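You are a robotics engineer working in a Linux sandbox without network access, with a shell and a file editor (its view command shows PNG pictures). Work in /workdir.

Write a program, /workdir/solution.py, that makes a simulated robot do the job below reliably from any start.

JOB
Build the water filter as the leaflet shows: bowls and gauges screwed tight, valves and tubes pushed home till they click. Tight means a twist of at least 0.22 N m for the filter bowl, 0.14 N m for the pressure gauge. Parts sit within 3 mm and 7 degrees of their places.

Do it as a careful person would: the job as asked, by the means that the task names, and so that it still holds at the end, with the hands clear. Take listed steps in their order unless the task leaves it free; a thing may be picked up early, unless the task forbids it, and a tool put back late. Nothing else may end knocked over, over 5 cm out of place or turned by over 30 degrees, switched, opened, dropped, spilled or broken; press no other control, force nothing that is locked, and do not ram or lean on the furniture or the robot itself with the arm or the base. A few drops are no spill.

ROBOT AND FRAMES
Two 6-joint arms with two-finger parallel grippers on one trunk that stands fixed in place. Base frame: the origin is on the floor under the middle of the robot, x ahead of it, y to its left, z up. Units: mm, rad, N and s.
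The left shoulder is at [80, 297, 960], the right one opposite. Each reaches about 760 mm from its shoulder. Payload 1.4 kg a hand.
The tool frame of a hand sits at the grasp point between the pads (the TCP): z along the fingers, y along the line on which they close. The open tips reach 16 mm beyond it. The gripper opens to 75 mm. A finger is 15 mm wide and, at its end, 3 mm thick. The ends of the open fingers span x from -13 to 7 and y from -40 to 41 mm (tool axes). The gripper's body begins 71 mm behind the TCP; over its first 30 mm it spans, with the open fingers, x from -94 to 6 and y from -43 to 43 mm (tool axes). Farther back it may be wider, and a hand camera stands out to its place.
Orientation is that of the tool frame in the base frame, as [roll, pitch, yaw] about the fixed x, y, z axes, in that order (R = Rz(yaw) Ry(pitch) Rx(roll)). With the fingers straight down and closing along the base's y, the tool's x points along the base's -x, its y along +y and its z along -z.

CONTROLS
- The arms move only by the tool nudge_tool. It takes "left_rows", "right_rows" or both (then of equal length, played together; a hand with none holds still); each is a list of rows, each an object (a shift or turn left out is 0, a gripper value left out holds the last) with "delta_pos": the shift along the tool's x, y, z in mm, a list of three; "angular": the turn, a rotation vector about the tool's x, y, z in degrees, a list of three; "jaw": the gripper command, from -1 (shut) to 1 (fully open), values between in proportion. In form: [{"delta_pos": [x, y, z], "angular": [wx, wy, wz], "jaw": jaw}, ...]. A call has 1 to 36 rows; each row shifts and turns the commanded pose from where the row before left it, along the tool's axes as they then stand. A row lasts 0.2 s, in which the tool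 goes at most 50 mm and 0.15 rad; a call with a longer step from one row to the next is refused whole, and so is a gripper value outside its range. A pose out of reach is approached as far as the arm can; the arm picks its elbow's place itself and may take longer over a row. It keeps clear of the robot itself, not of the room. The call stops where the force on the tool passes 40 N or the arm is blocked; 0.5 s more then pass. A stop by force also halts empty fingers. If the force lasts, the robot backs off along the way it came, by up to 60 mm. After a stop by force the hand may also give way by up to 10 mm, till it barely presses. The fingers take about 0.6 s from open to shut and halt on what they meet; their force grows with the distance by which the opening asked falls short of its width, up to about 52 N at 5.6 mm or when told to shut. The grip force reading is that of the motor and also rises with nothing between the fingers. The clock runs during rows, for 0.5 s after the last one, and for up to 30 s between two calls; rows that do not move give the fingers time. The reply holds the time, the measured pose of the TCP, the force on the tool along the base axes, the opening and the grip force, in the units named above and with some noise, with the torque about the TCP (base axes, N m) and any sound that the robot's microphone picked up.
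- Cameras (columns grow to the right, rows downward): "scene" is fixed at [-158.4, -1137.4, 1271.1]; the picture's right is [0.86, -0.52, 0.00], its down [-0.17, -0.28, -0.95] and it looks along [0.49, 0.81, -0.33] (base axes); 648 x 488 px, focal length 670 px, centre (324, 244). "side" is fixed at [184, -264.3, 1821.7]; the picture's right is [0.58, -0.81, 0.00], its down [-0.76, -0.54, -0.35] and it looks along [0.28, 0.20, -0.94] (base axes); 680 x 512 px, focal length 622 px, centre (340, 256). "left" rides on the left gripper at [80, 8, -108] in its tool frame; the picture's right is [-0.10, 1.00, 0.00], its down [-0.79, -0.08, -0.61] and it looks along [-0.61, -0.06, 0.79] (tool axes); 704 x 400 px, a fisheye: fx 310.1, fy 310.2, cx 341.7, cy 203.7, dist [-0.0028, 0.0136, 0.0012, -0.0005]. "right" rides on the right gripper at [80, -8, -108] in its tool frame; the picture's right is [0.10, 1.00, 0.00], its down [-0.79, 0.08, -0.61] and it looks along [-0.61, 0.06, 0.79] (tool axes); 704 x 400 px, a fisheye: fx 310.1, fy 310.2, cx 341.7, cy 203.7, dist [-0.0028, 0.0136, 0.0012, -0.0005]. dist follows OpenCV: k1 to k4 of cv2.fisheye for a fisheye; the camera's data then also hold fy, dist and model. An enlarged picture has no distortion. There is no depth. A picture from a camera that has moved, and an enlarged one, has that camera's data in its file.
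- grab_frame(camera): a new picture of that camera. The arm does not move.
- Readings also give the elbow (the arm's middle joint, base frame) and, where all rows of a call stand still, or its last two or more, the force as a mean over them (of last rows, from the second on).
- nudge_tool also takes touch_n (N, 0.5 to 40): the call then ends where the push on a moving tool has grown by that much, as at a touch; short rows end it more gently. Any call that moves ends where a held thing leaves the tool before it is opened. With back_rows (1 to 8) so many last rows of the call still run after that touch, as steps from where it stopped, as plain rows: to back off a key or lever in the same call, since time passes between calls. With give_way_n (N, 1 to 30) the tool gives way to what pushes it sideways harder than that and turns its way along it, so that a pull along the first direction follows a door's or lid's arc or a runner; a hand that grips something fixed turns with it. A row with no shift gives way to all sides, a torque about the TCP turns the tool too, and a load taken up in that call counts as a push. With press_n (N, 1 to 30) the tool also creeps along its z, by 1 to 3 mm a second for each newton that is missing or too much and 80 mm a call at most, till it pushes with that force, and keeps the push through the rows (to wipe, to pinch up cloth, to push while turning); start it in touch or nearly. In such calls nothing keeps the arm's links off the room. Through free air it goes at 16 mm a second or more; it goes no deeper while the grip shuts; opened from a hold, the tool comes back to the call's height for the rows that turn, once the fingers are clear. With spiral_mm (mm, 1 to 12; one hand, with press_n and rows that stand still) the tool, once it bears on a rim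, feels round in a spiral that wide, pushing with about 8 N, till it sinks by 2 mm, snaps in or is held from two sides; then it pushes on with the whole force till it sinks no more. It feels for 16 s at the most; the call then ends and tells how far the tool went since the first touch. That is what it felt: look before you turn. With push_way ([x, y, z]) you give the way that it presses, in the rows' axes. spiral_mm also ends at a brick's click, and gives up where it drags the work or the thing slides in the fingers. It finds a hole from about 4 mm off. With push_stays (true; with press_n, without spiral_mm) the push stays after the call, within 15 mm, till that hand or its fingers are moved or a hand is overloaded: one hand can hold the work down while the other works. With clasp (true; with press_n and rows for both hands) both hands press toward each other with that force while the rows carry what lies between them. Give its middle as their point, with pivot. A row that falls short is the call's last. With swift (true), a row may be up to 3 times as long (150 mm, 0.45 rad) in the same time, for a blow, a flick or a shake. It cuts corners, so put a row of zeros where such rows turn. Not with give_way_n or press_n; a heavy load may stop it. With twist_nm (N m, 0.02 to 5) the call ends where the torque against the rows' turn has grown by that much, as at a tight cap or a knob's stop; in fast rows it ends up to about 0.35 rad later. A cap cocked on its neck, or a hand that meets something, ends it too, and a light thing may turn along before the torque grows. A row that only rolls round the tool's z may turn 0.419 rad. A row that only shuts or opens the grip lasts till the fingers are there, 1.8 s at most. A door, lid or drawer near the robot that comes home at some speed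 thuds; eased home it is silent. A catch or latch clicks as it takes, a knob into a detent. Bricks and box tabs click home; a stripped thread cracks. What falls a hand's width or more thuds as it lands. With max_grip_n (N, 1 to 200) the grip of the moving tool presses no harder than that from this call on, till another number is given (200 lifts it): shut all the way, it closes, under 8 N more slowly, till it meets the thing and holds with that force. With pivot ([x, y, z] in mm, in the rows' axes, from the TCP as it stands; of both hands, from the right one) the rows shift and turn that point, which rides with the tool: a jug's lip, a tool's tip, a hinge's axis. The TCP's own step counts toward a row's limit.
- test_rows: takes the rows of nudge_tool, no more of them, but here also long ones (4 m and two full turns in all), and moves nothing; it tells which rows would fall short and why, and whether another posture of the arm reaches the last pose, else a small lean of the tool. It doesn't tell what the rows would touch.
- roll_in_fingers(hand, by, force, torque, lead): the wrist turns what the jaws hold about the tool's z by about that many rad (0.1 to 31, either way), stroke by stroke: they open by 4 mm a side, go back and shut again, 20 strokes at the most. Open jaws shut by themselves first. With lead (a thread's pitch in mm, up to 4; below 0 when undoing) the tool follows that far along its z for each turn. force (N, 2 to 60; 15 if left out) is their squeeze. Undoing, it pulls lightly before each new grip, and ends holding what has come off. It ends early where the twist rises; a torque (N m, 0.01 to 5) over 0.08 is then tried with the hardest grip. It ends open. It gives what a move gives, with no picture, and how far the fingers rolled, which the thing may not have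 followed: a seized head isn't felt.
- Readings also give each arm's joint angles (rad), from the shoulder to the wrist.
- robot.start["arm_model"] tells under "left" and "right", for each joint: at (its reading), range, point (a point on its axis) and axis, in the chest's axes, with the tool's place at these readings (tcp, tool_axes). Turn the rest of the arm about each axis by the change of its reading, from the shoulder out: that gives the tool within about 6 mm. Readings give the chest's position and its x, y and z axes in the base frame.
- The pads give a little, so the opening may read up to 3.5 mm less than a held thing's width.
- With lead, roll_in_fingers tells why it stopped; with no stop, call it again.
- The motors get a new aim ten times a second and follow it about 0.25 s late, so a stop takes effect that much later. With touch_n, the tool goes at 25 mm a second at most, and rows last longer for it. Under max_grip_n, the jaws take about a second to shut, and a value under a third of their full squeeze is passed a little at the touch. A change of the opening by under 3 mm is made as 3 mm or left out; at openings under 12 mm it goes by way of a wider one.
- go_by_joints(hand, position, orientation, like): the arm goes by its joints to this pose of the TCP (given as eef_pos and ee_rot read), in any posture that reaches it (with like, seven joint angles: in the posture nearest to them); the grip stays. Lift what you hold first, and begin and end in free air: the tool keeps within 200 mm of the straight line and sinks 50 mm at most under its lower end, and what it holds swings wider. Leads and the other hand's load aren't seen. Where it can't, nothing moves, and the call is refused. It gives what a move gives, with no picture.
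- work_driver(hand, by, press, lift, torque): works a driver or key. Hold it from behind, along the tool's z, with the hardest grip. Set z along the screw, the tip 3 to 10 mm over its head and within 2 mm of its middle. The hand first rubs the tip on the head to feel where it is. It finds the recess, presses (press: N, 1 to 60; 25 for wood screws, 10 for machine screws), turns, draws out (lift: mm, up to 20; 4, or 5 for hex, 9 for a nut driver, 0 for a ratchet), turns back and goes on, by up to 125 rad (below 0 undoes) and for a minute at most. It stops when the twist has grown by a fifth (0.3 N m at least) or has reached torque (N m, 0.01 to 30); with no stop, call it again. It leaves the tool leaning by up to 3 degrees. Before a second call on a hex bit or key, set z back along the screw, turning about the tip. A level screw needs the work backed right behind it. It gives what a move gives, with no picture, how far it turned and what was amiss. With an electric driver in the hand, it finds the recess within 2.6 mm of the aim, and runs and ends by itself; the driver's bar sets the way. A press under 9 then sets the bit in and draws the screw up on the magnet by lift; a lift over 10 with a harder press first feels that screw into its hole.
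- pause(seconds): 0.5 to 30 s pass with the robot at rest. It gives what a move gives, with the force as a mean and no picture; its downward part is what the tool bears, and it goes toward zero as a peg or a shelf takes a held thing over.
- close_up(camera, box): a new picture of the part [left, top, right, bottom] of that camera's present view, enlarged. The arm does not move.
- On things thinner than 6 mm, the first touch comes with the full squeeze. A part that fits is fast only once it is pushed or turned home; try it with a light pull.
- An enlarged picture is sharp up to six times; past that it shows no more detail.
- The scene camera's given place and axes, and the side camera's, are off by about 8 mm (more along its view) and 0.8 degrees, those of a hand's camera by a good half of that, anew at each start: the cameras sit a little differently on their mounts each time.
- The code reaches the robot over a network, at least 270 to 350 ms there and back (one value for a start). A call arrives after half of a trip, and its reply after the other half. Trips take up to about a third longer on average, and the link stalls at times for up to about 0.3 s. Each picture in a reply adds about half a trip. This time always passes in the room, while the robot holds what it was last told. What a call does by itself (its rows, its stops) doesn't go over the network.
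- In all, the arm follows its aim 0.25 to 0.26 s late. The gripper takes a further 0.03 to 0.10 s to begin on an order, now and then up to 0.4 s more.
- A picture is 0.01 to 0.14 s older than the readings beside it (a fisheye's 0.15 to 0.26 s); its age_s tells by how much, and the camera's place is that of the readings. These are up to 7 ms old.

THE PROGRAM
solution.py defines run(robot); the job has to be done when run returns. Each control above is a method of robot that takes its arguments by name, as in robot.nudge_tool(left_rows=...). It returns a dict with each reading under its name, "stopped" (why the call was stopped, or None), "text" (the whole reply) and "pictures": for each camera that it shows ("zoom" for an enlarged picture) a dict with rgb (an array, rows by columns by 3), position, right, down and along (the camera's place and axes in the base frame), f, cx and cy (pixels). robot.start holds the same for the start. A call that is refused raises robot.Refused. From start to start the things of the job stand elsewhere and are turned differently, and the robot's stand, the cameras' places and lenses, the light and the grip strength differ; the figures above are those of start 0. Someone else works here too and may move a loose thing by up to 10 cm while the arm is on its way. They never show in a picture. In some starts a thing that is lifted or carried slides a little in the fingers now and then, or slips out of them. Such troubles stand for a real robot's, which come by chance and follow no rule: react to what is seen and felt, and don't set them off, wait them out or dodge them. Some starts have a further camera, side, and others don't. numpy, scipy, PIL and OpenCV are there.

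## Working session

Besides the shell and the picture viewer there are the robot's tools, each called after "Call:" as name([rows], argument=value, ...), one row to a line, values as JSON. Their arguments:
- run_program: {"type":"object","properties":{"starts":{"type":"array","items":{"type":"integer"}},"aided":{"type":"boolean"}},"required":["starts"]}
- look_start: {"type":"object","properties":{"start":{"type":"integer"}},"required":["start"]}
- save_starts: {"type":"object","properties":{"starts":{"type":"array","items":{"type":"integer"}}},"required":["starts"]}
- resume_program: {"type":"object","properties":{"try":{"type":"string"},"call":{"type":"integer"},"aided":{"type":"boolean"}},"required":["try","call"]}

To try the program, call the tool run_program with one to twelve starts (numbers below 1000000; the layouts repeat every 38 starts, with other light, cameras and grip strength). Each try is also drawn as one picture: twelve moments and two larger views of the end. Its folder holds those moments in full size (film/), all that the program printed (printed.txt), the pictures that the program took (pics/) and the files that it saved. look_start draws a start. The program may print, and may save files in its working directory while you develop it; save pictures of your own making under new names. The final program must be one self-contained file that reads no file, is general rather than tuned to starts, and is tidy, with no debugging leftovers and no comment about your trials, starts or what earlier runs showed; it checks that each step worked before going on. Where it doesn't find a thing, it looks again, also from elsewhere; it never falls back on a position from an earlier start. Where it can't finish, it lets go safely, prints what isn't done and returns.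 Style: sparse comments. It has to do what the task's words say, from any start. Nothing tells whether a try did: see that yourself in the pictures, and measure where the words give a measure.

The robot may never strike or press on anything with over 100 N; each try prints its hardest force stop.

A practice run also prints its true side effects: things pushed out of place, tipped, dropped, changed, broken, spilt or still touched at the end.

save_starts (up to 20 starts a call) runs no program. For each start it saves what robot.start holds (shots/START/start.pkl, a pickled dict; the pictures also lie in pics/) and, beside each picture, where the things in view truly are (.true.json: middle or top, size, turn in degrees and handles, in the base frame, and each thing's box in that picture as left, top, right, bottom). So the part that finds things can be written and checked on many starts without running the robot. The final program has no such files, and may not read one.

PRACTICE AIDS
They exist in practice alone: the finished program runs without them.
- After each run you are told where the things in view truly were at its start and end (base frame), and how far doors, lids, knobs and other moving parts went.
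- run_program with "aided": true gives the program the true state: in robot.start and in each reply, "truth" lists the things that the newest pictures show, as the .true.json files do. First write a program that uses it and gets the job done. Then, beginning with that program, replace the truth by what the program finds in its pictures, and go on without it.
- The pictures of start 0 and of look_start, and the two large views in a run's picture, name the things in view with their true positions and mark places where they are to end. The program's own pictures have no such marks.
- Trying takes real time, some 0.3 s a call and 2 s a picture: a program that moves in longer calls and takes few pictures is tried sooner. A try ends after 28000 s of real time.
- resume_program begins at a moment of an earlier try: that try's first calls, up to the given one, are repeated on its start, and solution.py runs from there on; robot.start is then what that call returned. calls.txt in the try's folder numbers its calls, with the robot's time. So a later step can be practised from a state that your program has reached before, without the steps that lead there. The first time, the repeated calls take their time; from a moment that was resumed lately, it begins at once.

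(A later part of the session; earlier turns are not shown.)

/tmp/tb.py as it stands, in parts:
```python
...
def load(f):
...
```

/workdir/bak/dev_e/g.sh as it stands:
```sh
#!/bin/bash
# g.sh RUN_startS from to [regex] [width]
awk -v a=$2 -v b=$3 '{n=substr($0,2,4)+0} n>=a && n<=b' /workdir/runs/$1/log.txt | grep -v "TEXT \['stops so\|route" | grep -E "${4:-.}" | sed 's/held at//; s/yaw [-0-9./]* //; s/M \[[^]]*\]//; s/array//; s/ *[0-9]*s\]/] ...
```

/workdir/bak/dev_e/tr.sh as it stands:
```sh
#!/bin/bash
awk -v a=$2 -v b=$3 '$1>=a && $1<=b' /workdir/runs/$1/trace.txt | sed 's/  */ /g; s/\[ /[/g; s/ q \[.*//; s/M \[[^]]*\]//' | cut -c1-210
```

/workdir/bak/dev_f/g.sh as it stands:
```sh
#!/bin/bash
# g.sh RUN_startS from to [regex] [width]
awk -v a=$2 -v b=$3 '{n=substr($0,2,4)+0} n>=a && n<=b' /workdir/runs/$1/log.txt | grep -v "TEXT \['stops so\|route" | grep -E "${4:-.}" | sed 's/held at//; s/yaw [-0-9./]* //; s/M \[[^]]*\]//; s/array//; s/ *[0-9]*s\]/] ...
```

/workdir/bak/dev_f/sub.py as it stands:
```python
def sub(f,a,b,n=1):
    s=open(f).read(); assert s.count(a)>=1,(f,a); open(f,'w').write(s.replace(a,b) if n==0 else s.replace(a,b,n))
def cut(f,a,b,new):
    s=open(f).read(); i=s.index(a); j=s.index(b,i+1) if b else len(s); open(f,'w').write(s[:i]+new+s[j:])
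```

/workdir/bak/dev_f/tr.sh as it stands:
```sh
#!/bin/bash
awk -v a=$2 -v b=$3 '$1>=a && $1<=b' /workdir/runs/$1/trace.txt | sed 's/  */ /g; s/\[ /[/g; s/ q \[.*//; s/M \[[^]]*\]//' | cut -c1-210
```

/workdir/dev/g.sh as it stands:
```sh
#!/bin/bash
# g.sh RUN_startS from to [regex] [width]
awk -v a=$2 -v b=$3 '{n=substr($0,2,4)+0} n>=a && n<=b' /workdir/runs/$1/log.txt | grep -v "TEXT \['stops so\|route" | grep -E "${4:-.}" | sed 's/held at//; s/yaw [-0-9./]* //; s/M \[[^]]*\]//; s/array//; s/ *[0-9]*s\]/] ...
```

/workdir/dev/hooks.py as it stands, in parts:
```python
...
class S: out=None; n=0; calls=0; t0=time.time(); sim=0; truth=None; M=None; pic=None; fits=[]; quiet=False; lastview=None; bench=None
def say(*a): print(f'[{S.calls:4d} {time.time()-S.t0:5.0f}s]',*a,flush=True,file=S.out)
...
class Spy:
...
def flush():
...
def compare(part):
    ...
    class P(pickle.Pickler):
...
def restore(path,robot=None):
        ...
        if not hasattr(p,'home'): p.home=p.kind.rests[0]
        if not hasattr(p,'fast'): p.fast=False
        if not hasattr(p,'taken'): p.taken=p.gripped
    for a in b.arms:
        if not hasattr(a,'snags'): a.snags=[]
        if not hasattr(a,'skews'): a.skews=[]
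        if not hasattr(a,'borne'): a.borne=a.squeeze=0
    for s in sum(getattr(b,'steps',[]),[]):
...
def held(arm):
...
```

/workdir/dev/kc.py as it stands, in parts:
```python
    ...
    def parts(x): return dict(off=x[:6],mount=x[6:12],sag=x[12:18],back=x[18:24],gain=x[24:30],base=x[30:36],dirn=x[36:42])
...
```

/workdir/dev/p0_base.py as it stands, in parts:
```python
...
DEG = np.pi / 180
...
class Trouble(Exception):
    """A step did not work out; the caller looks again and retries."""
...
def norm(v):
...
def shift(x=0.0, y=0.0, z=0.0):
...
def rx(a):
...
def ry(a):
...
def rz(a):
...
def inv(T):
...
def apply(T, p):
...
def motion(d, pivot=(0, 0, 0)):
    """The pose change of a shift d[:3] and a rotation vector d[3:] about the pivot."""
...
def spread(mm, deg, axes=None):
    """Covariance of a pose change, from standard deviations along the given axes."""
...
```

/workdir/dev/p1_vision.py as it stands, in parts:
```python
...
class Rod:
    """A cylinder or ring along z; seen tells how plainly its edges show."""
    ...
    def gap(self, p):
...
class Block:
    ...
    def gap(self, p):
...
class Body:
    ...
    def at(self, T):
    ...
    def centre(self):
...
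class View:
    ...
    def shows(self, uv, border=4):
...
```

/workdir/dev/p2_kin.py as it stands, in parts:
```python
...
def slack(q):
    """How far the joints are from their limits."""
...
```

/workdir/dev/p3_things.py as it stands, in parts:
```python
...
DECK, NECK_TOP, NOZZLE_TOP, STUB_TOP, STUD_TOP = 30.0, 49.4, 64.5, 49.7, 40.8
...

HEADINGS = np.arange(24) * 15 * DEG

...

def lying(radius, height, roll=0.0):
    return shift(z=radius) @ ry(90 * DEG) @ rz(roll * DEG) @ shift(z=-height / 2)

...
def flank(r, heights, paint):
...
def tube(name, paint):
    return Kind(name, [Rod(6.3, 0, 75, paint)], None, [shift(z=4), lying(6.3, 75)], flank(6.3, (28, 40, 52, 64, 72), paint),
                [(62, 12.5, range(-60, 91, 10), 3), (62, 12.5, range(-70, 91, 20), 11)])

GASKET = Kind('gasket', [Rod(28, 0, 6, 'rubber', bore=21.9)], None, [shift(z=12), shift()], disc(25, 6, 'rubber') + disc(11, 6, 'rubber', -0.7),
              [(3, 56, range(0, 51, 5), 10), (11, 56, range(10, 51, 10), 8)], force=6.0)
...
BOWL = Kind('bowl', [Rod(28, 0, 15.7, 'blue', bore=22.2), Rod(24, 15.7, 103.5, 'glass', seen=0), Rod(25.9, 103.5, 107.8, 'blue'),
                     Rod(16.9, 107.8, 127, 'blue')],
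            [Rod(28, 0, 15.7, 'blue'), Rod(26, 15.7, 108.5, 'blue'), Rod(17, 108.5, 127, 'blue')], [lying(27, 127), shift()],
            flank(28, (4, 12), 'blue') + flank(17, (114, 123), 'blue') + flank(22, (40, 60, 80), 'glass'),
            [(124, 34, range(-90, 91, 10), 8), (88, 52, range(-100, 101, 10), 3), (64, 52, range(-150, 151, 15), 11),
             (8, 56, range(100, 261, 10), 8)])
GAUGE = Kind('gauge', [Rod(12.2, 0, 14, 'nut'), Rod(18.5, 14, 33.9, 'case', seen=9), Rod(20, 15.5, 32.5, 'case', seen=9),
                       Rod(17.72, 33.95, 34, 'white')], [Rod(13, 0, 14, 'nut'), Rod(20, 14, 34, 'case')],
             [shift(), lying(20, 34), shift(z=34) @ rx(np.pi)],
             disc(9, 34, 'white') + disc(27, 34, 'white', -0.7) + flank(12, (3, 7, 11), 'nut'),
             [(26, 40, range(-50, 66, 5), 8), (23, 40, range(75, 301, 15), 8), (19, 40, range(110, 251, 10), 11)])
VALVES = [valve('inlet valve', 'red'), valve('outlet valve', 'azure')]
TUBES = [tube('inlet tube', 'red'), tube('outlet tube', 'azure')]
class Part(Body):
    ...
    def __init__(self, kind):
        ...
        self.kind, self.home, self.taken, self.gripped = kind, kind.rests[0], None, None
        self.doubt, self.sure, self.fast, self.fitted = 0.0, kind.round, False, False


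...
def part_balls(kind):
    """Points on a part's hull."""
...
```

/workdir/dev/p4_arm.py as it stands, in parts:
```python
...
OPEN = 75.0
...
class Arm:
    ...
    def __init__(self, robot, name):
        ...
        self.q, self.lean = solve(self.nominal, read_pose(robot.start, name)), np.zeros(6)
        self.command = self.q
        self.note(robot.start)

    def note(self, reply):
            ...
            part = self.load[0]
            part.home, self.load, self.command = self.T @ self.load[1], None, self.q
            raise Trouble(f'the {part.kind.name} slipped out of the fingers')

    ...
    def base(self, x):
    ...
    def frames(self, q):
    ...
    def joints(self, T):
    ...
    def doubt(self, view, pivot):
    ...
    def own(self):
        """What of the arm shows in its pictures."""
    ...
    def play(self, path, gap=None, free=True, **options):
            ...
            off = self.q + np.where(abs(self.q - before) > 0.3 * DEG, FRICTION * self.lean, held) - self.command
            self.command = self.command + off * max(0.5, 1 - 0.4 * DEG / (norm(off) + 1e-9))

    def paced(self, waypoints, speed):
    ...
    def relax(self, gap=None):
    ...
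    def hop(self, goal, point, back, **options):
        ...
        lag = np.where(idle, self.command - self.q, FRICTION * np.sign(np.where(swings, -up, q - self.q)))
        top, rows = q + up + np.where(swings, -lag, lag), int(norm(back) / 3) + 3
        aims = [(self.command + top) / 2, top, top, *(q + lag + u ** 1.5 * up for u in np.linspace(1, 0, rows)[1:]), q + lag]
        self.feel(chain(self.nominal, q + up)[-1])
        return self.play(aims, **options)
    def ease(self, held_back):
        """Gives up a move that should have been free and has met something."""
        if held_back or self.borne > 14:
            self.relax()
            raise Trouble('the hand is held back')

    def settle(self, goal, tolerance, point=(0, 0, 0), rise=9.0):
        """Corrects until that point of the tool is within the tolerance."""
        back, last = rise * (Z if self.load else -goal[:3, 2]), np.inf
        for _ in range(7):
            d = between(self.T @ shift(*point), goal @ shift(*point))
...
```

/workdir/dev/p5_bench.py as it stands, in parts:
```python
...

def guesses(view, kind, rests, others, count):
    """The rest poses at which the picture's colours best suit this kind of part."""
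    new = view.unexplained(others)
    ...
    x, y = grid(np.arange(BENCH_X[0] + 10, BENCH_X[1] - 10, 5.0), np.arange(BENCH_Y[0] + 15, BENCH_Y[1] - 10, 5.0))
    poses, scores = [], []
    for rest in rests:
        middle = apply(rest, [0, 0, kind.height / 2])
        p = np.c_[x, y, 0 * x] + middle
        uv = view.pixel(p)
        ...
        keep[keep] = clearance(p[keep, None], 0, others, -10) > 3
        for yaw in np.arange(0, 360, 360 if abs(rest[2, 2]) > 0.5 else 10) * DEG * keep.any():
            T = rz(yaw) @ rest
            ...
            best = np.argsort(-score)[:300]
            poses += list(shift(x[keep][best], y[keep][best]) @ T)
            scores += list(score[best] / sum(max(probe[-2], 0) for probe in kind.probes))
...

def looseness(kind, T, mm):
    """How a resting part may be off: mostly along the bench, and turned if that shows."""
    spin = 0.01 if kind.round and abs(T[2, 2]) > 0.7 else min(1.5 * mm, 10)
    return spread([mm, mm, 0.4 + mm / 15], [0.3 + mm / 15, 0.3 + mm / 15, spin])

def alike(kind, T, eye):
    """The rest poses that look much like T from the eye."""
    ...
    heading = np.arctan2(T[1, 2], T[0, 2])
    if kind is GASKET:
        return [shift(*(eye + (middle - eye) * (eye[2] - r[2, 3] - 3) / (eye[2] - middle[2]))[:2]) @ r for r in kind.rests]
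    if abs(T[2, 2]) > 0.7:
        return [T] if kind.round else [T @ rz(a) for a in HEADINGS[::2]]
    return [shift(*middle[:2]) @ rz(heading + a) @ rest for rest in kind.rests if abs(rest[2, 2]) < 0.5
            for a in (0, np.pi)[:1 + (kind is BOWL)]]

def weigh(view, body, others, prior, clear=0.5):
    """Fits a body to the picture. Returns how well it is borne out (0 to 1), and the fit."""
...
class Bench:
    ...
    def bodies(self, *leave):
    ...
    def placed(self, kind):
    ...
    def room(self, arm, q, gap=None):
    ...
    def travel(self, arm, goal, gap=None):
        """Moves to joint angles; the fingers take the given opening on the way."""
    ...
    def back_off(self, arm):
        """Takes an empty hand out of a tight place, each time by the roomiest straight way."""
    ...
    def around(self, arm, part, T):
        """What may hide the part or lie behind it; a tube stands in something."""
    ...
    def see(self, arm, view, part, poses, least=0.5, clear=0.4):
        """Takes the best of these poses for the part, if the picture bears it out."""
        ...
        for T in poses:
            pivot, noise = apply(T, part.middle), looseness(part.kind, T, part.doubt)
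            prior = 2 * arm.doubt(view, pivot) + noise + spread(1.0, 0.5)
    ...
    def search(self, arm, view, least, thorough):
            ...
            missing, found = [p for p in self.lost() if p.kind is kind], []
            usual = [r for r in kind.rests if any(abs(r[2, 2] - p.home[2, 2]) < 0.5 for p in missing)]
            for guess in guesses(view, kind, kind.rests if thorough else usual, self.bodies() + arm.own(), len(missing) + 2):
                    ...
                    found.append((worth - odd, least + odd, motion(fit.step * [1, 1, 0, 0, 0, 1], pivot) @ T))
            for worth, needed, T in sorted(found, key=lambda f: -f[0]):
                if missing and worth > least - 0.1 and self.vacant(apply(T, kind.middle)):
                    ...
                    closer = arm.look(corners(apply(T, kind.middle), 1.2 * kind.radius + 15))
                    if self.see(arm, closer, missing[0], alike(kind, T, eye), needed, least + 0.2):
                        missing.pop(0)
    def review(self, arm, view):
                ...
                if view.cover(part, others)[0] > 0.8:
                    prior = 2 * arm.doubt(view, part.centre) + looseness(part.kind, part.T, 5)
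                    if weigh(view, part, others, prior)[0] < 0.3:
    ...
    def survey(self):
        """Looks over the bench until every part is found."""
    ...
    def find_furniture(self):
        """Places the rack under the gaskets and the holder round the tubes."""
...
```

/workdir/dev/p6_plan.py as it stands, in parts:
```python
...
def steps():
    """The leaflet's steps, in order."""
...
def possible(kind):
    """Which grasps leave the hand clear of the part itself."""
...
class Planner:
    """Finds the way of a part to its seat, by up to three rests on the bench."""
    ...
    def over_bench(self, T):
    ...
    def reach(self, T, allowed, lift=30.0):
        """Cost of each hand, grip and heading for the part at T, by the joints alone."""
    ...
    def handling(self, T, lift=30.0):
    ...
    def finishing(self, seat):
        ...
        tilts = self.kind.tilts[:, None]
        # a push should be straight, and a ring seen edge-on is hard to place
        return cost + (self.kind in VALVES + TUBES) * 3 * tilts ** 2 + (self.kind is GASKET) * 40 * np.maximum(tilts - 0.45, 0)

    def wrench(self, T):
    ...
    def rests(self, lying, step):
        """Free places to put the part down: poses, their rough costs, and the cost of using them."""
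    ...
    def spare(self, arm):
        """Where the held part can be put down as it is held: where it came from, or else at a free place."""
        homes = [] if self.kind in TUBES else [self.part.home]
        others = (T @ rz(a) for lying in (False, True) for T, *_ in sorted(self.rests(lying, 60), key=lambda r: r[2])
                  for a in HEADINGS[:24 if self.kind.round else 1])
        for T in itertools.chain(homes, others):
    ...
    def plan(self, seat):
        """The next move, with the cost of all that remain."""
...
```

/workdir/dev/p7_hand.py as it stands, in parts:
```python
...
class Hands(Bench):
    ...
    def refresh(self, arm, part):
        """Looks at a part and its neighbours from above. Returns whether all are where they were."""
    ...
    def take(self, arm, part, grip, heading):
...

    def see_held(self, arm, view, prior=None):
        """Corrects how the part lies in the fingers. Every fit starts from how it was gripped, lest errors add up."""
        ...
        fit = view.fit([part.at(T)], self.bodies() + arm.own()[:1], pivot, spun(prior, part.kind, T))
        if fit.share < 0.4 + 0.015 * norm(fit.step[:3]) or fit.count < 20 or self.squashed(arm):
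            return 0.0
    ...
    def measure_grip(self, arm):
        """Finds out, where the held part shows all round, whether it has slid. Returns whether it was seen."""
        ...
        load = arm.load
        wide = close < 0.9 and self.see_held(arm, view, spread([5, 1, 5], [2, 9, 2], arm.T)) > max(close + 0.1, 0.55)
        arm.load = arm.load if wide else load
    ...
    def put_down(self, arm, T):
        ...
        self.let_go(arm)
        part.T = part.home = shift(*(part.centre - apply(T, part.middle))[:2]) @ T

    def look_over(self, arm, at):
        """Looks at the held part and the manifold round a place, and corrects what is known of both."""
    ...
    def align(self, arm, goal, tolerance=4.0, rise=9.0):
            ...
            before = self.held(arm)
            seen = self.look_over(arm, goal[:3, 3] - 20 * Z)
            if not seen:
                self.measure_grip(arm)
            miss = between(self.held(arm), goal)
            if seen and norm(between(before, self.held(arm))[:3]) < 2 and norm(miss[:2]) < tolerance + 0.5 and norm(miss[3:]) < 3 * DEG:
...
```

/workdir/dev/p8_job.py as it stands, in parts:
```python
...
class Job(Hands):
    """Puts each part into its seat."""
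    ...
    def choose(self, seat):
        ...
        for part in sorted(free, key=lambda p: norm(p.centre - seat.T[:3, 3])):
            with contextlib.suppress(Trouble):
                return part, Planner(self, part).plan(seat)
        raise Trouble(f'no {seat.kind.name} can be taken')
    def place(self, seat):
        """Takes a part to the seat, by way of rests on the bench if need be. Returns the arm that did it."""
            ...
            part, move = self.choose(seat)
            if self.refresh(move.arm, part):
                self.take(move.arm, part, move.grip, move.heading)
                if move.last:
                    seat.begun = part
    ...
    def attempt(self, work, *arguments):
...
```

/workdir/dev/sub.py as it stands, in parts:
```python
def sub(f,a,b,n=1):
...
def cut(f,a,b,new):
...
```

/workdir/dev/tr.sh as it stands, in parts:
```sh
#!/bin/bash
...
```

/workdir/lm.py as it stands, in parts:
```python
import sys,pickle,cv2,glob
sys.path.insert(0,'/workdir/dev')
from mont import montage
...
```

```bash
cd /workdir; for x in 049_start45:646 049_start46:884 049_start46:1442 055_start79:515 055_start81:890 059_start121:708 059_start125:1009 059_start125:1084 055_start78:596; do r=${x%:*}; n=${x#*:}; echo "== $x"; [ -f runs/$r/trace.txt ] && dev/tr.sh $r $((n-3)) $n | cut -c1-120 | tail -2; dev/g.sh $r $((n-1)) $((n+60)) "STOP|TEXT|see (gauge|bowl) True|NUDG" 130 | head -4; done; python3 - <<'E'
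import pickle,glob,collections
C=collections.Counter()
for d in glob.glob('/workdir/runs/0[45]*'):
    s=set()
    for l in open(d+'/log.txt') if glob.glob(d+'/log.txt') else []:
        if 'see gauge True' in l and 'tilt' in l: s.add(int(round(float(l.split('/')[-1].split("'")[0]))))
    C.update(s)
print(sorted(C.items()))
E
```

```text
== 049_start45:646
643 l follow<line<lift 7 at [-114.3 381.8 59.1] moved [-1.9 -0.7 26.8 -0.1 0.5 -0.1] short [-0.1 0.5 3.5 -0. 0.1 0.1] F 
646 l follow<travel<bring 34 at [-76.4 336.2 96.7] moved [37.8 -44.8 37.8 1.3 -19.7 -21.3] short [81.7 -331.9 177.1 18.8
[ 646] STOP nudge_tool stopped in row 6 (left hand): the held thing left the tool
[ 647] NUDGED filter bowl [-75. 283. 27.] by [17. -1. 0.] tilt 91
[ 654] see bowl True (([-57.2, 280.5, 26. ]), 'err [ 0.9 -0.5 -1. ] tilt 91.7/91')
[ 658] see bowl True (([ -11.4, -444.3, 27.2]), 'err [ 1. -1.7 0.2] tilt 89.9/91')
== 049_start46:884
883 l grip<take<place 2 at [-85.1 380.6 32.9] moved [0. 0. 0. 0. 0. 0.] short [0.6 1. -1.8 0.3 -0. 0.3] F [-4.4 0.1 2.8]
884 l follow<line<lift 7 at [-87.5 380. 58.9] moved [-2.4 -0.5 26. 0. 0.9 -0. ] short [0.1 -0. 3.5 -0.2 -0.3 -0. ] F [1.
[ 884] STOP nudge_tool stopped in row 7 (left hand): the held thing left the tool
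[ 885] NUDGED filter bowl [-36. 294. 27.] by [25. -8. 0.] tilt 91
[ 896] see bowl True (([-10. , 284. , 26.4]), 'err [ 1.3 -1.1 -0.6] tilt 90.0/91')
[ 899] see gauge True (([-113.9, 162.2, 15. ]), 'err [ 0.1 0.2 -0.5] tilt 0.6/0')
== 049_start46:1442
1440 r follow<line<lift 7 at [-98.1 266.4 54.8] moved [-1.6 -3.1 22.9 -0.9 0.7 -0.1] short [0.8 2.1 6.4 0.5 -0.4 0.1] F 
1442 r follow<travel<bring 32 at [50.7 -9.4 243.5] moved [149. -275.8 189.4 -11.1 -4.8 18.4] short [-25.8 -143.4 -139.5 
[1442] NUDGED leaflet [189. 0. 133.] by [2. 0. 0.] tilt 0
[1442] STOP nudge_tool stopped in row 18 (right hand): the held thing left the tool
[1442] TEXT ['heard: thud'] {'heard': 'thud'}
== 055_start79:515
513 r follow<line<lift 7 at [68.3 -442.2 57.1] moved [-2.4 1.5 23.6 0.5 1. -0. ] short [1.3 -0.9 6.6 -0.3 -0.6 0. ] F [0
515 r follow<travel<bring 37 at [91.7 -479.1 159.2] moved [23.4 -36.9 102.1 -17.3 -8.3 0.8] short [-90.3 559.5 115.5 -66
[ 515] STOP nudge_tool stopped in row 6 (right hand): the held thing left the tool
[ 516] NUDGED filter bowl [ 272. -432. 27.] by [-4. 0. 0.] tilt 91
[ 521] see bowl True (([ 270.7, -433.4, 26.8]), 'err [ 2.6 -2.3 -0.2] tilt 91.3/91')
[ 523] see bowl True (([-152.2, -456.8, 27.6]), 'err [ 1. -2.3 0.6] tilt 90.2/91')
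== 055_start81:890
888 l follow<line<lift 7 at [-21.2 450.4 57. ] moved [-3.4 -1.4 24.7 -0.4 0.9 -0.1] short [2.3 0.5 5.3 0.3 -0.5 0. ] F [
890 l follow<travel<bring 36 at [56.1 303.1 106.1] moved [77.3 -147.3 49.1 -3.5 -7.1 -13.6] short [-190.6 -526.6 -45.3 6
[ 890] STOP nudge_tool stopped in row 8 (left hand): the held thing left the tool
[ 911] see gauge True (([102.9, 407.1, 18. ]), 'err [-0.1 -0.9 -0.5] tilt 179.8/180')
== 059_start121:708
706 l follow<line<lift 7 at [88.6 366.2 51.5] moved [-3.7 0.7 20.7 0.1 1.1 0. ] short [2.7 -0.7 9.1 -0. -0.7 -0. ] F [0.
708 l follow<travel<bring 28 at [71. 283.4 64.9] moved [-17.6 -82.7 13.4 0.4 3. -26.9] short [-43.5 -128.4 22.3 -3.9 -2.
[ 708] STOP nudge_tool stopped in row 10 (left hand): the held thing left the tool
[ 709] NUDGED pressure gauge [ 78. 331. 18.] by [2. 1. 0.] tilt 59
[ 733] see gauge True (([ 72.9, 345.6, 15. ]), 'err [-7.1 13.5 -1.5] tilt 0.7/59')
== 059_start125:1009
1007 l follow<line<lift 6 at [-139.7 350.8 61.2] moved [-2. -0.6 27.3 -0.3 0.6 0.1] short [1.1 -0.3 2.7 0.1 -0.3 -0.1] F
1009 l follow<travel<bring 84 at [-54.8 337.9 83.2] moved [84.9 -12.8 22.1 1.9 -14.1 -0.7] short [-81. -563.3 -20.2 5.8 
[1009] STOP nudge_tool stopped in row 10 (left hand): the held thing left the tool
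== 059_start125:1084
1082 l grip<take<place 2 at [-49.4 433.9 22.7] moved [0. 0. 0. 0. 0. 0.] short [0.8 1.5 -1.6 0.3 0. 0.3] F [2.3 5.3 1.6]
1083 l follow<line<lift 6 at [-51.7 431.8 47.5] moved [-2.3 -2.1 24.8 -0.5 0.5 0.1] short [1. 0.6 5.1 0.1 -0. -0.1] F [1
[1097] see gauge True (([-43.1, 429.6, 17.8]), 'err [-0.1 -0.4 -0.7] tilt 179.1/180')
[1099] see gauge True (([-41.2, 431.7, 17.7]), 'err [ 1.8 1.6 -0.8] tilt 177.8/180')
[1102] see gauge True (([-42. , 431.8, 17.8]), 'err [ 1. 1.8 -0.7] tilt 177.0/180')
[1119] see gauge True (([-131.6, 317.6, 20.1]), 'err [-0.6 1.1 0.1] tilt 89.5/90')
== 055_start78:596
593 l follow<line<lift 6 at [31.1 262.4 64.3] moved [-2. -1. 26.7 -0.3 0.7 -0.1] short [1.1 0.8 4.7 0.2 -0.4 0.2] F [2.2
595 l follow<travel<bring 11 at [29.9 151.6 90. ] moved [-1.1 -110.8 25.6 -1.9 -1.2 -7.4] short [1.6 -1.1 0.9 -0.7 -0.2 
[ 611] see gauge True (([ 61.9, 397.3, 14.9]), 'err [-1.1 -0.7 -0.6] tilt 0.7/0')
[ 611] see gauge True (([ 31.9, 261.2, 19.2]), 'err [-1.1 -0.9 3.7] tilt 0.9/0')
[ 613] see gauge True (([ 35.5, 262.6, 16.7]), 'err [2.5 0.6 1.2] tilt 0.6/0')
[ 615] see gauge True (([ 35.6, 263. , 16.3]), 'err [2.6 1. 0.8] tilt 0.6/0')
[(0, 67), (59, 1), (90, 2), (180, 2)]
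```

```bash
cd /workdir/dev; cat > /tmp/e1.py <<'E'
import sys; sys.path.insert(0,'/workdir/dev')
from sub import *
f='p4_arm.py'
sub(f,"        self.command = self.q\n        self.note(robot.start)","        self.command, self.drift = self.q, 0.0\n        self.note(robot.start)")
sub(f,"""                self.command = self.q
                return self.reply['stopped']""","""                self.command, self.drift = self.q, 0.0
                return self.reply['stopped']""")
sub(f,"""            self.command = self.command + off * max(0.5, 1 - 0.4 * DEG / (norm(off) + 1e-9))
""","""            off *= max(0.5, 1 - 0.4 * DEG / (norm(off) + 1e-9))
            self.command, self.drift = self.command + off, self.drift + off
""")
sub(f,"""        top, rows = q + up + np.where(swings, -lag, lag), int(norm(back) / 3) + 3
        aims = [(self.command + top) / 2, top, top, *(q + lag + u ** 1.5 * up for u in np.linspace(1, 0, rows)[1:]), q + lag]
""","""        # the joints of a stretched arm have farther to go, and get more time
        top, time = q + up + np.where(swings, -lag, lag), max(1.0, abs(up).max() / norm(back) / 0.0035)
        down = np.linspace(1, 0, int(time * (norm(back) / 3 + 3)))[1:, None] ** 1.5
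        aims = [*np.linspace(self.command, top, int(2 * time) + 1)[1:], top, *(q + lag + down * up), q + lag]
""")
sub(f,"""        if held_back or self.borne > 14:
            self.relax()""","""        if held_back or self.borne > 14:
            self.command = self.command - self.drift
            self.relax()""")
sub(f,"""        back, last = rise * (Z if self.load else -goal[:3, 2]), np.inf
""","""        if norm((self.frames(self.joints(goal))[-1] - goal)[:3, 3]) > 3:
            raise Trouble('the place is out of reach')
        back, last, self.drift = rise * (Z if self.load else -goal[:3, 2]), np.inf, 0.0
""")
sub(f,"""            part.home, self.load, self.command = self.T @ self.load[1], None, self.q
""","""            part.home, part.fallen, self.load, self.command = self.T @ self.load[1], True, None, self.q
""")
f='p3_things.py'
sub(f,"""def lying(radius, height, roll=0.0):
    return shift(z=radius) @ ry(90 * DEG)""","""def lying(radius, height, roll=0.0, tilt=90.0):
    return shift(z=radius) @ ry(tilt * DEG)""")
sub(f,"[shift(), lying(20, 34), shift(z=34) @ rx(np.pi)],","[shift(), lying(20, 34), lying(17.9, 34, tilt=59), shift(z=34) @ rx(np.pi)],")
sub(f,"""[Rod(6.3, 0, 75, paint)], None, [shift(z=4), lying(6.3, 75)], flank(6.3, (28, 40, 52, 64, 72), paint),
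                [(62, 12.5, range(-60, 91, 10), 3), (62, 12.5, range(-70, 91, 20), 11)])""",
"""[Rod(6.2, 0, 75, paint)], None, [shift(z=4), lying(6.3, 75)], flank(6.2, (28, 40, 52, 64, 72), paint),
                [(62, 12.5, range(-60, 91, 10), 3), (48, 12.5, range(0, 91, 10), 3), (55, 12.5, range(-70, 91, 20), 11),
                 (55, 12.5, (70, 80, 100, 110), 13), (55, 12.5, (30, 40, 50, 60, 120, 130, 140), 15.5)])""")
sub(f,"""        self.doubt, self.sure, self.fast, self.fitted = 0.0, kind.round, False, False
""","""        self.doubt, self.sure = 0.0, kind.round
        self.fallen = self.askew = self.fast = self.fitted = False
""")
sub(f,"""HEADINGS = np.arange(24)""","""def level(x, y):
    \"\"\"The height of the bench, or of the manifold's deck, at a place.\"\"\"
    return DECK * ((abs(x) < 55) & (abs(y) < 175))


HEADINGS = np.arange(24)""")
f='p5_bench.py'
sub(f,'''def guesses(view, kind, rests, others, count):
    """The rest poses at which the picture's colours best suit this kind of part."""''','''def guesses(view, kind, rests, others, count, fallen):
    """The rest poses at which the picture's colours best suit this kind of part; a fallen one may lie on the manifold."""''')
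sub(f,"    poses, scores = [], []\n","    z, poses, scores = level(x, y) * fallen, [], []\n")
sub(f,"p = np.c_[x, y, 0 * x] + middle","p = np.c_[x, y, z] + middle")
sub(f,"360 if abs(rest[2, 2]) > 0.5 else 10","360 if abs(rest[2, 2]) > 0.7 else 10")
sub(f,"shift(x[keep][best], y[keep][best]) @ T","shift(x[keep][best], y[keep][best], z[keep][best]) @ T")
sub(f,'''def looseness(kind, T, mm):
    """How a resting part may be off: mostly along the bench, and turned if that shows."""
    spin = 0.01 if kind.round and abs(T[2, 2]) > 0.7 else min(1.5 * mm, 10)
    return spread([mm, mm, 0.4 + mm / 15], [0.3 + mm / 15, 0.3 + mm / 15, spin])''',
'''def looseness(part, T, mm):
    """How a resting part may be off: mostly along the bench, unless it leans on something, and turned if that shows."""
    spin, tilt = 0.01 if part.kind.round and abs(T[2, 2]) > 0.7 else min(1.5 * mm, 10), 0.3 + mm / 15 + 2 * mm * part.askew
    return spread([mm, mm, 0.4 + mm / 15 + mm * part.askew], [tilt, tilt, spin])''')
sub(f,"""    if kind is GASKET:
        return [shift(*(eye""","""    if kind is GASKET and not level(*middle[:2]):
        return [shift(*(eye""")
sub(f,"""    return [shift(*middle[:2]) @ rz(heading + a) @ rest for rest in kind.rests if abs(rest[2, 2]) < 0.5
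""","""    return [shift(*middle[:2], level(*middle[:2])) @ rz(heading + a) @ rest for rest in kind.rests if abs(rest[2, 2]) < 0.7
""")
sub(f,"looseness(part.kind, T, part.doubt)","looseness(part, T, part.doubt)")
sub(f,"looseness(part.kind, part.T, 5)","looseness(part, part.T, 5)")
cut(f,"            usual = [r for r in kind.rests","            for worth, needed, T in sorted","""            fallen = any(p.fallen for p in missing)
            usual = [r for r in kind.rests if fallen or any(abs(r[2, 2] - p.home[2, 2]) < 0.3 for p in missing)]
            for part in missing:
                part.askew = fallen and thorough
            for guess in guesses(view, kind, kind.rests if thorough else usual, self.bodies() + arm.own(), len(missing) + 2, fallen):
                for T in alike(kind, guess, eye) if kind is BOWL else [guess]:
                    pivot = apply(T, kind.middle)
                    prior = arm.doubt(view, pivot) + looseness(part, T, 7)
                    worth, fit = weigh(view, kind.at(T), self.around(arm, part, T), prior, least + 0.2)
                    odd = 0.12 * all(abs(T[2, 2] - r[2, 2]) > 0.3 for r in usual)
                    found.append((worth - odd, least + odd, motion(fit.step * (part.askew or [1, 1, 0, 0, 0, 1]), pivot) @ T))
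""")
sub(f,"self.see(arm, closer, missing[0], alike(kind, T, eye), needed, least + 0.2)","self.see(arm, closer, missing[0], [T] * part.askew + alike(kind, T, eye), needed, least + 0.2)")
f='p6_plan.py'
sub(f,"""        # a push should be straight, and a ring seen edge-on is hard to place
        return cost + (self.kind in VALVES + TUBES) * 3 * tilts ** 2 + (self.kind is GASKET) * 40 * np.maximum(tilts - 0.45, 0)
""","""        # a push should be straight and short; a tube seen end-on and a ring seen edge-on are hard to place
        if self.kind in TUBES:
            cost += 0.06 * (self.kind.levels[:, None] - 48) + 25 * np.maximum(0.15 - tilts, 0)
        return cost + (self.kind in VALVES + TUBES) * 3 * tilts ** 2 + (self.kind is GASKET) * 40 * np.maximum(tilts - 0.45, 0)
""")
sub(f,"""        homes = [] if self.kind in TUBES else [self.part.home]
        others = (T @ rz(a) for lying in (False, True) for T, *_ in sorted(self.rests(lying, 60), key=lambda r: r[2])
""","""        homes, foot = [] if self.kind in TUBES or self.part.fallen else [self.part.home], arm.base(arm.x)[:2, 3]
        others = (T @ rz(a) for lying in (False, True)
                  for T, *_ in sorted(self.rests(lying, 60), key=lambda r: r[2] + abs(norm(r[0][:2, 3] - foot) - 400) / 100)
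""")
sub(f,"where it came from, or else at a free place","where it came from, or else at a free place in easy reach")
f='p7_hand.py'
sub(f,"def see_held(self, arm, view, prior=None):","def see_held(self, arm, view, prior=None, least=10):")
sub(f,"fit.count < 20 or self.squashed","fit.count < least or self.squashed")
sub(f,"spread([5, 1, 5], [2, 9, 2], arm.T))","spread([5, 1, 5], [2, 9, 2], arm.T), 20)")
sub(f,"""            seen = self.look_over(arm, goal[:3, 3] - 20 * Z)
            if not seen:
                self.measure_grip(arm)
""","""            seen = self.look_over(arm, goal[:3, 3] - 20 * Z) or self.measure_grip(arm)
""")
sub(f,"""        part.T = part.home = shift(*(part.centre - apply(T, part.middle))[:2]) @ T
""","""        part.T = part.home = shift(*(part.centre - apply(T, part.middle))[:2]) @ T
        part.fallen = part.askew = False
""")
f='p8_job.py'
sub(f,"""            with contextlib.suppress(Trouble):
                return part, Planner""","""            if part.kind in TUBES and abs(part.T[2, 2]) < 0.5 and part.T[0, 2] > 0:
                # either end of a tube may go in; the nearer one is taken
                part.T = part.T @ shift(z=part.kind.height) @ rx(np.pi)
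            with contextlib.suppress(Trouble):
                return part, Planner""")
sub(f,"""            if self.refresh(move.arm, part):
""","""            if self.refresh(move.arm, part):
                move = Planner(self, part).plan(seat)
""")
f='hooks.py'
sub(f,"        if not hasattr(p,'fast'): p.fast=False\n","        if not hasattr(p,'fast'): p.fast=False\n        if not hasattr(p,'fallen'): p.fallen=p.askew=False\n")
sub(f,"        if not hasattr(a,'snags'): a.snags=[]\n","        if not hasattr(a,'snags'): a.snags=[]\n        if not hasattr(a,'drift'): a.drift=0.0\n")
E
python3 /tmp/e1.py; cat dv.py; cat /tmp/t1.py; cat pl6.py
```

```text
import glob, os, pickle, sys, time
_here=os.path.dirname(os.path.abspath(__file__))
for _f in sorted(glob.glob(_here+'/p[0-9]*.py')):
    exec(compile(open(_f).read(),_f,'exec'))
sys.path.insert(0,_here+'/..')
from mont import montage
np.set_printoptions(suppress=True,precision=2,linewidth=170)
def camT(p):
    T=np.eye(4); T[:3,:3]=Rotation.from_matrix(np.array([p['right'],p['down'],p['along']]).T).as_matrix(); T[:3,3]=p['position']; return T
def draw(view,bodies,others=(),im=None,label=None):
    im=np.clip(view.rgb[:,:,::-1],0,255).astype(np.uint8).copy() if im is None else im
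    P,s,a,b=view.edges(bodies,others)
    if len(P):
        off,like,n=view.offsets(P,s,a,b,3)
        for uv,o,l in zip(view.pixel(P),off,like):
            cv2.circle(im,tuple(int(x) for x in np.round(uv*16)),20,(0,255,0) if abs(o)<1.5 and l>0.35 else (255,0,255),-1,cv2.LINE_AA,4)
    if label is not None: cv2.putText(im,str(label),(5,25),0,0.8,(0,255,255),2)
    return im
import sys; sys.path.insert(0,'/workdir/dev')
from hooks import *
b=restore(sys.argv[1]); 
seat=next(s for st in b.steps for s in st if not s.part)
print(seat.kind.name,seat.T[:3,3])
for p in b.placed(seat.kind):
    if p.fitted: continue
    for k in range(5):
        P=Planner(b,p); print('start cost',P.handling(p.T).min((1,2)), 'end',P.finishing(seat).min((1,2)))
        try: m=P.plan(seat)
        except Trouble as t: print(t); break
        if m.last: break
        p.T=m.goal
from pl1 import *
import multiprocessing,hooks
def plan_all(b,tag,verbose=False):
    out=[]
    for seat in sum(steps(),[]):
        ps=sorted((p for p in b.parts if p.kind is seat.kind and not p.fitted),key=lambda p:norm(p.centre-seat.T[:3,3]))
        if not ps: p=Part(seat.kind); p.T=seat.T; p.fitted=True; b.parts.append(p); continue
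        for p in ps:
            t=time.time(); T0=p.T; line=f'{tag} {seat.kind.name[:12]:12s} {p.centre[:2].round()} yaw {np.arctan2(p.T[1,2],p.T[0,2])/DEG:.0f}'; c=None; n=0
            try:
                for n in range(1,5):
                    m=Planner(b,p).plan(seat); c=c or m.cost
                    line+=f' | c{m.cost:.0f} {m.arm.name[0]} h{p.kind.levels[m.grip]:.0f} t{p.kind.tilts[m.grip]/DEG:.0f} {m.heading/DEG:.0f} '+('' if m.last else f'{m.goal[:2,3].round()}{"L" if abs(m.goal[2,2])<.5 else ""}')
                    if m.last: break
                    p.T=m.goal
                if p.kind in (BOWL,GAUGE):
                    p.T=shift(z=seat.free)@seat.T; a,g,s=Planner(b,p).wrench(p.T); line+=f' W {a.name[0]} t{np.arccos(-g[2,2])/DEG:.0f} x{s/DEG:.0f}'
                break
            except Trouble as e: line+=' FAIL'; c=99; p.T=T0
        out.append((c,n,seat.kind.name,line+f' {time.time()-t:.1f}s')); p.T=seat.T; p.fitted=True
    return out
def real(n): return plan_all(layout(n),f'L{n}')
if __name__=='__main__':
    hooks.S.out=open('/dev/null','w')
    res=sum(multiprocessing.Pool(2).map(real,range(12)),[])
    for c,n,k,l in res:
        if c>float(sys.argv[1]) or len(sys.argv)>2 and sys.argv[2] in k: print(l)
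    print('moves',sum(r[1] for r in res)/12)
```

```bash
cd /workdir/dev; python3 - <<'E'
from sub import *
sub('p6_plan.py',"[] if self.kind in TUBES or self.part.fallen else","[] if self.kind in TUBES else")
E
cat > pl10.py <<'E'
from hooks import *
import multiprocessing,hooks
hooks.S.out=open('/dev/null','w')
state,name,ri=sys.argv[1],sys.argv[2],int(sys.argv[3])
def one(a):
    x,y,yaw=a
    b=restore(state); seat=next(s for st in b.steps for s in st if not s.part and name in s.kind.name)
    ps=[p for p in b.parts if p.kind is seat.kind and not p.fitted]; p=ps[0]
    for q in b.parts:
        if not q.fitted and q is not p: q.T=shift(0,2000)
    p.T=shift(x,y,level(x,y))@rz(yaw*DEG)@p.kind.rests[ri]
    if min(bd.gap(apply(p.T,part_balls(p.kind)[:,:3])).min() for bd in b.bodies(p))<-2.5: return ' -'
    if p.kind in TUBES and p.T[0,2]>0 and ri: p.T=p.T@shift(z=75)@rx(np.pi)
    try: return '%2.0f'%min(Planner(b,p).plan(seat).cost,99)
    except Trouble: return ' X'
xs=eval(sys.argv[4]); ys=eval(sys.argv[5]); yaws=eval(sys.argv[6])
with multiprocessing.Pool(2) as P:
    for y in ys:
        r=P.map(one,[(x,y,w) for x in xs for w in yaws]); n=len(yaws)
        print(f'y {y:5d}',' | '.join(f'x{x}: '+' '.join(r[i*n:i*n+n]) for i,x in enumerate(xs)),flush=True)
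E
ls ../runs/059_start114/state13*; time OMP_NUM_THREADS=1 python3 pl10.py ../runs/059_start114/state1367.pkl "outlet tube" 1 "(-180,-60,60,140)" "(-253,-420)" "(0,45,90,135)"
```

```text
../runs/059_start114/state1304.pkl
../runs/059_start114/state1317.pkl
../runs/059_start114/state1332.pkl
../runs/059_start114/state1344.pkl
../runs/059_start114/state1346.pkl
../runs/059_start114/state1367.pkl
../runs/059_start114/state1369.pkl
y  -253 x-180:  X 16  7  9 | x-60:  X  X  9  X | x60:  X  X 14  X | x140:  X  X  X  X
y  -420 x-180:  X  7  7  X | x-60:  X  8 10  X | x60:  X  9 23  X | x140:  X  X  X  X
real	0m40.851s
user	1m11.076s
sys	0m1.388s
```

```bash
cd /workdir/dev; cat > /tmp/t2.py <<'E'
import sys; sys.path.insert(0,'/workdir/dev')
from hooks import *
b=restore('/workdir/runs/059_start114/state1367.pkl'); seat=b.steps[-1][1]; p=[p for p in b.parts if p.kind is seat.kind][0]
k=p.kind; P=Planner(b,p)
p.T=shift(-180,-253)@rz(np.pi)@k.rests[1]
ok=P.over_bench(p.T); R=P.reach(p.T,ok); H=P.handling(p.T); F=P.finishing(seat)
for g in range(len(k.levels)):
    if ok[g].any() or k.levels[g]==55: print(k.levels[g],round(k.tilts[g]/DEG),'poss',possible(k)[g].sum(),'ok',np.flatnonzero(ok[g])*15,'reach',R[1,g].min().round(1),'hand',H[1,g].min().round(1),'fin',F[:,g].min(1).round(1))
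print(b.arms[1].base(b.arms[1].x)[:3,3])
E
OMP_NUM_THREADS=1 python3 /tmp/t2.py
```

```text
55.0 -70 poss 24 ok [] reach inf hand inf fin [ inf 42.3]
55.0 -50 poss 24 ok [] reach inf hand inf fin [ inf 30.1]
55.0 -30 poss 24 ok [] reach inf hand inf fin [ inf 19.9]
55.0 -10 poss 24 ok [] reach inf hand inf fin [ inf 10.7]
55.0 10 poss 24 ok [] reach inf hand inf fin [inf 3.2]
55.0 30 poss 24 ok [] reach inf hand inf fin [inf 2.9]
55.0 50 poss 24 ok [] reach inf hand inf fin [4.7 4.5]
55.0 70 poss 24 ok [] reach inf hand inf fin [7.1 7.1]
55.0 90 poss 24 ok [0] reach inf hand inf fin [11.9 18.7]
55.0 70 poss 24 ok [0] reach inf hand inf fin [7.1 7.1]
55.0 80 poss 24 ok [0] reach inf hand inf fin [8.6 8.7]
55.0 100 poss 24 ok [0] reach inf hand inf fin [inf inf]
55.0 110 poss 24 ok [0] reach inf hand inf fin [inf inf]
55.0 30 poss 24 ok [] reach inf hand inf fin [inf 2.9]
55.0 40 poss 24 ok [] reach inf hand inf fin [inf 3.6]
55.0 50 poss 24 ok [] reach inf hand inf fin [4.6 4.5]
55.0 60 poss 24 ok [0] reach inf hand inf fin [5.7 5.7]
55.0 120 poss 24 ok [0] reach inf hand inf fin [inf inf]
55.0 130 poss 24 ok [0] reach inf hand inf fin [inf inf]
55.0 140 poss 24 ok [0] reach inf hand inf fin [inf inf]
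[-487.64 -289.56  219.82]
```

```bash
cd /workdir/dev; python3 - <<'E'
from sub import *
sub('p8_job.py',"part.T[0, 2] > 0:","part.T[0, 2] < 0:")
sub('p8_job.py',"the nearer one is taken","the nearer one suits the wrist")
sub('pl10.py',"p.T[0,2]>0 and ri","p.T[0,2]<0 and ri")
sub('p3_things.py',"(30, 40, 50, 60, 120, 130, 140), 15.5","(60, 120, 130, 140, 150), 15.5")
E
time OMP_NUM_THREADS=1 python3 pl10.py ../runs/059_start114/state1367.pkl "outlet tube" 1 "(-180,-60,60,140)" "(-253,-440)" "(0,45,80,100,135)";  OMP_NUM_THREADS=1 python3 pl10.py ../runs/059_start114/state1367.pkl "outlet tube" 1 "(-100,-35)" "(-110,-40)" "(0,45,80,100,135)"
```

```text
y  -253 x-180: 10  9  7  7  9 | x-60: 21 21 21  9 11 | x60: 21 21 21  X  X | x140:  X 24  X  X  X
y  -440 x-180: 10  9  7  8 10 | x-60: 21 11  9 11 21 | x60: 21 21  X 22 21 | x140: 22  X  X  X  X
y  -110 x-100: 21 21 11  9 21 | x-35: 30  -  -  -  X
y   -40 x-100: 20 21 13 20 20 | x-35: 33  -  X  X  -
real	0m47.980s
user	1m24.009s
sys	0m1.484s
```

```bash
cd /workdir/dev; ls ../runs/059_start121/state0[4-7]* | tr '\n' ' '; for r in 1 2; do echo gauge rest $r; OMP_NUM_THREADS=1 python3 pl10.py ../runs/059_start121/state0708.pkl "gauge" $r "(-150,0,80,160)" "(280,450)" "(0,60,120,180,240,300)"; done; echo facedown; OMP_NUM_THREADS=1 python3 pl10.py ../runs/059_start121/state0708.pkl "gauge" 3 "(-200,-100,0,80,160,220)" "(280,450)" "(0,)"; echo deck; for r in 0 1 2 3; do OMP_NUM_THREADS=1 python3 pl10.py ../runs/059_start121/state0708.pkl "gauge" $r "(-35,)" "(40,115)" "(0,90,180,270)"; done
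```

```text
../runs/059_start121/state0415.pkl ../runs/059_start121/state0437.pkl ../runs/059_start121/state0442.pkl ../runs/059_start121/state0447.pkl ../runs/059_start121/state0464.pkl ../runs/059_start121/state0581.pkl ../runs/059_start121/state0595.pkl ../runs/059_start121/state0692.pkl ../runs/059_start121/state0708.pkl ../runs/059_start121/state0711.pkl ../runs/059_start121/state0738.pkl ../runs/059_start121/state0741.pkl gauge rest 1
y   280 x-150:  7  3  6  6  3  6 | x0:  7  6  6  6  5  7 | x80:  7  7  6  6  5  7 | x160:  8  X  X  6  X  9
y   450 x-150:  7  4  3  8  4  3 | x0:  7  7  4  6  5  7 | x80:  7  7  5  6  6  7 | x160:  8  9  X  6  7 11
gauge rest 2
y   280 x-150:  3  3  6  6  3  3 | x0:  7  3  6  6  3  4 | x80:  7  6  6  6  4  7 | x160:  8  X  X  6  X  8
y   450 x-150:  3  3  3  6  4  3 | x0:  7  3  3  6  4  3 | x80:  7  7  4  6  4  6 | x160:  7  9  X  6  X  9
facedown
y   280 x-200:  7 | x-100:  7 | x0:  7 | x80:  7 | x160:  8 | x220:  X
y   450 x-200:  7 | x-100:  7 | x0:  7 | x80:  7 | x160:  7 | x220:  X
deck
y    40 x-35:  3  3  3  3
y   115 x-35:  3  3  3  3
y    40 x-35:  7 14  6 14
y   115 x-35: 12  6  8  8
y    40 x-35:  7 10  6 10
y   115 x-35: 11  5  8  8
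y    40 x-35:  8  8  8  8
y   115 x-35:  7  7  7  7
```

```bash
cd /workdir; cat > dev/droptest.py <<'E'
from hooks import *
def anytake(b,p):
    P=Planner(b,p); c=P.handling(p.T)+P.each; side,g,h=np.unravel_index(np.argmin(c),c.shape)
    if np.isinf(c.min()): raise Trouble('no grip')
    arm=b.arms[side]; say(f'anytake {p.kind.name} c{c.min():.1f} {arm.name} h{p.kind.levels[g]:.0f} t{p.kind.tilts[g]/DEG:.0f} {h*15}')
    if not b.refresh(arm,p):
        b.survey(); 
        if p.T is None: raise Trouble('lost')
        return anytake(b,p)
    b.take(arm,p,g,HEADINGS[h]); return arm
def drop(b,arm,p,at,rng):
    for k in range(300):
        T=b.held(arm); c=apply(T,p.middle)
        T=shift(*at[:2])@rz(rng.normal(0,0.2+k/100))@rx(rng.normal(0,.35))@ry(rng.normal(0,.35))@shift(*-c)@T
        T=shift(z=at[2]-apply(T,part_balls(p.kind)[:,:3])[:,2].min())@T
        q=arm.joints(T@inv(arm.load[1]))
        if slack(q)>0.15 and b.room(arm,q[None],OPEN)[0]>3: break
    else: raise Trouble('no drop pose')
    b.travel(arm,q); p.home,p.fallen,arm.load=b.held(arm),True,None
    arm.relax(OPEN); arm.relax(); say('DROPPED',p.kind.name,at); b.back_off(arm); n=S.calls
    b.survey(); say('FOUND' if p.T is not None else 'NOTFOUND',p.kind.name,S.calls-n,'calls',p.askew,(p.centre.round(),compare(p)) if p.T is not None else '')
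def droptest(robot,jobs,seed=0):
    S.quiet=True; S.cap=S.same=99; b=Job(Spy(robot)); rng=np.random.default_rng(seed)
    for a in b.arms: b.attempt(b.calibrate,a)
    b.survey(); b.find_furniture()
    for kind,ats in jobs:
        p=max(b.placed(kind),key=lambda p:-abs(p.centre[1]))
        for at in ats+[None]:
            def work():
                b.survey()
                if p.T is None: raise Trouble('lost')
                arm=anytake(b,p); say('TAKEN',held(arm))
                if at is None: p.home=shift(0,0,-100); b.put_down(arm,Planner(b,p).spare(arm))
                else:
                    s=np.sign(b.held(arm)[1,3]); drop(b,arm,p,np.array([at[0],at[1]*s,at[2]]),rng)
            if not (b.attempt(work) or p.T is None and p.fallen or b.attempt(work)): break
            if p.T is None: b.parts.remove(p); break
    flush()
E
cat > solution.py <<'E'
import sys
sys.path.insert(0,'/workdir/dev')
from droptest import *
def run(robot):
    droptest(robot,[(GAUGE,[(-150,100,35),(-30,112,62),(-85,150,30)]),(BOWL,[(-150,150,30),(-60,250,25)]),(TUBES[0],[(-110,230,25)]),(VALVES[1],[(-150,90,30)])],int(robot.start['left_eef_pos'][0]))
E
```

```text
(no output)
```

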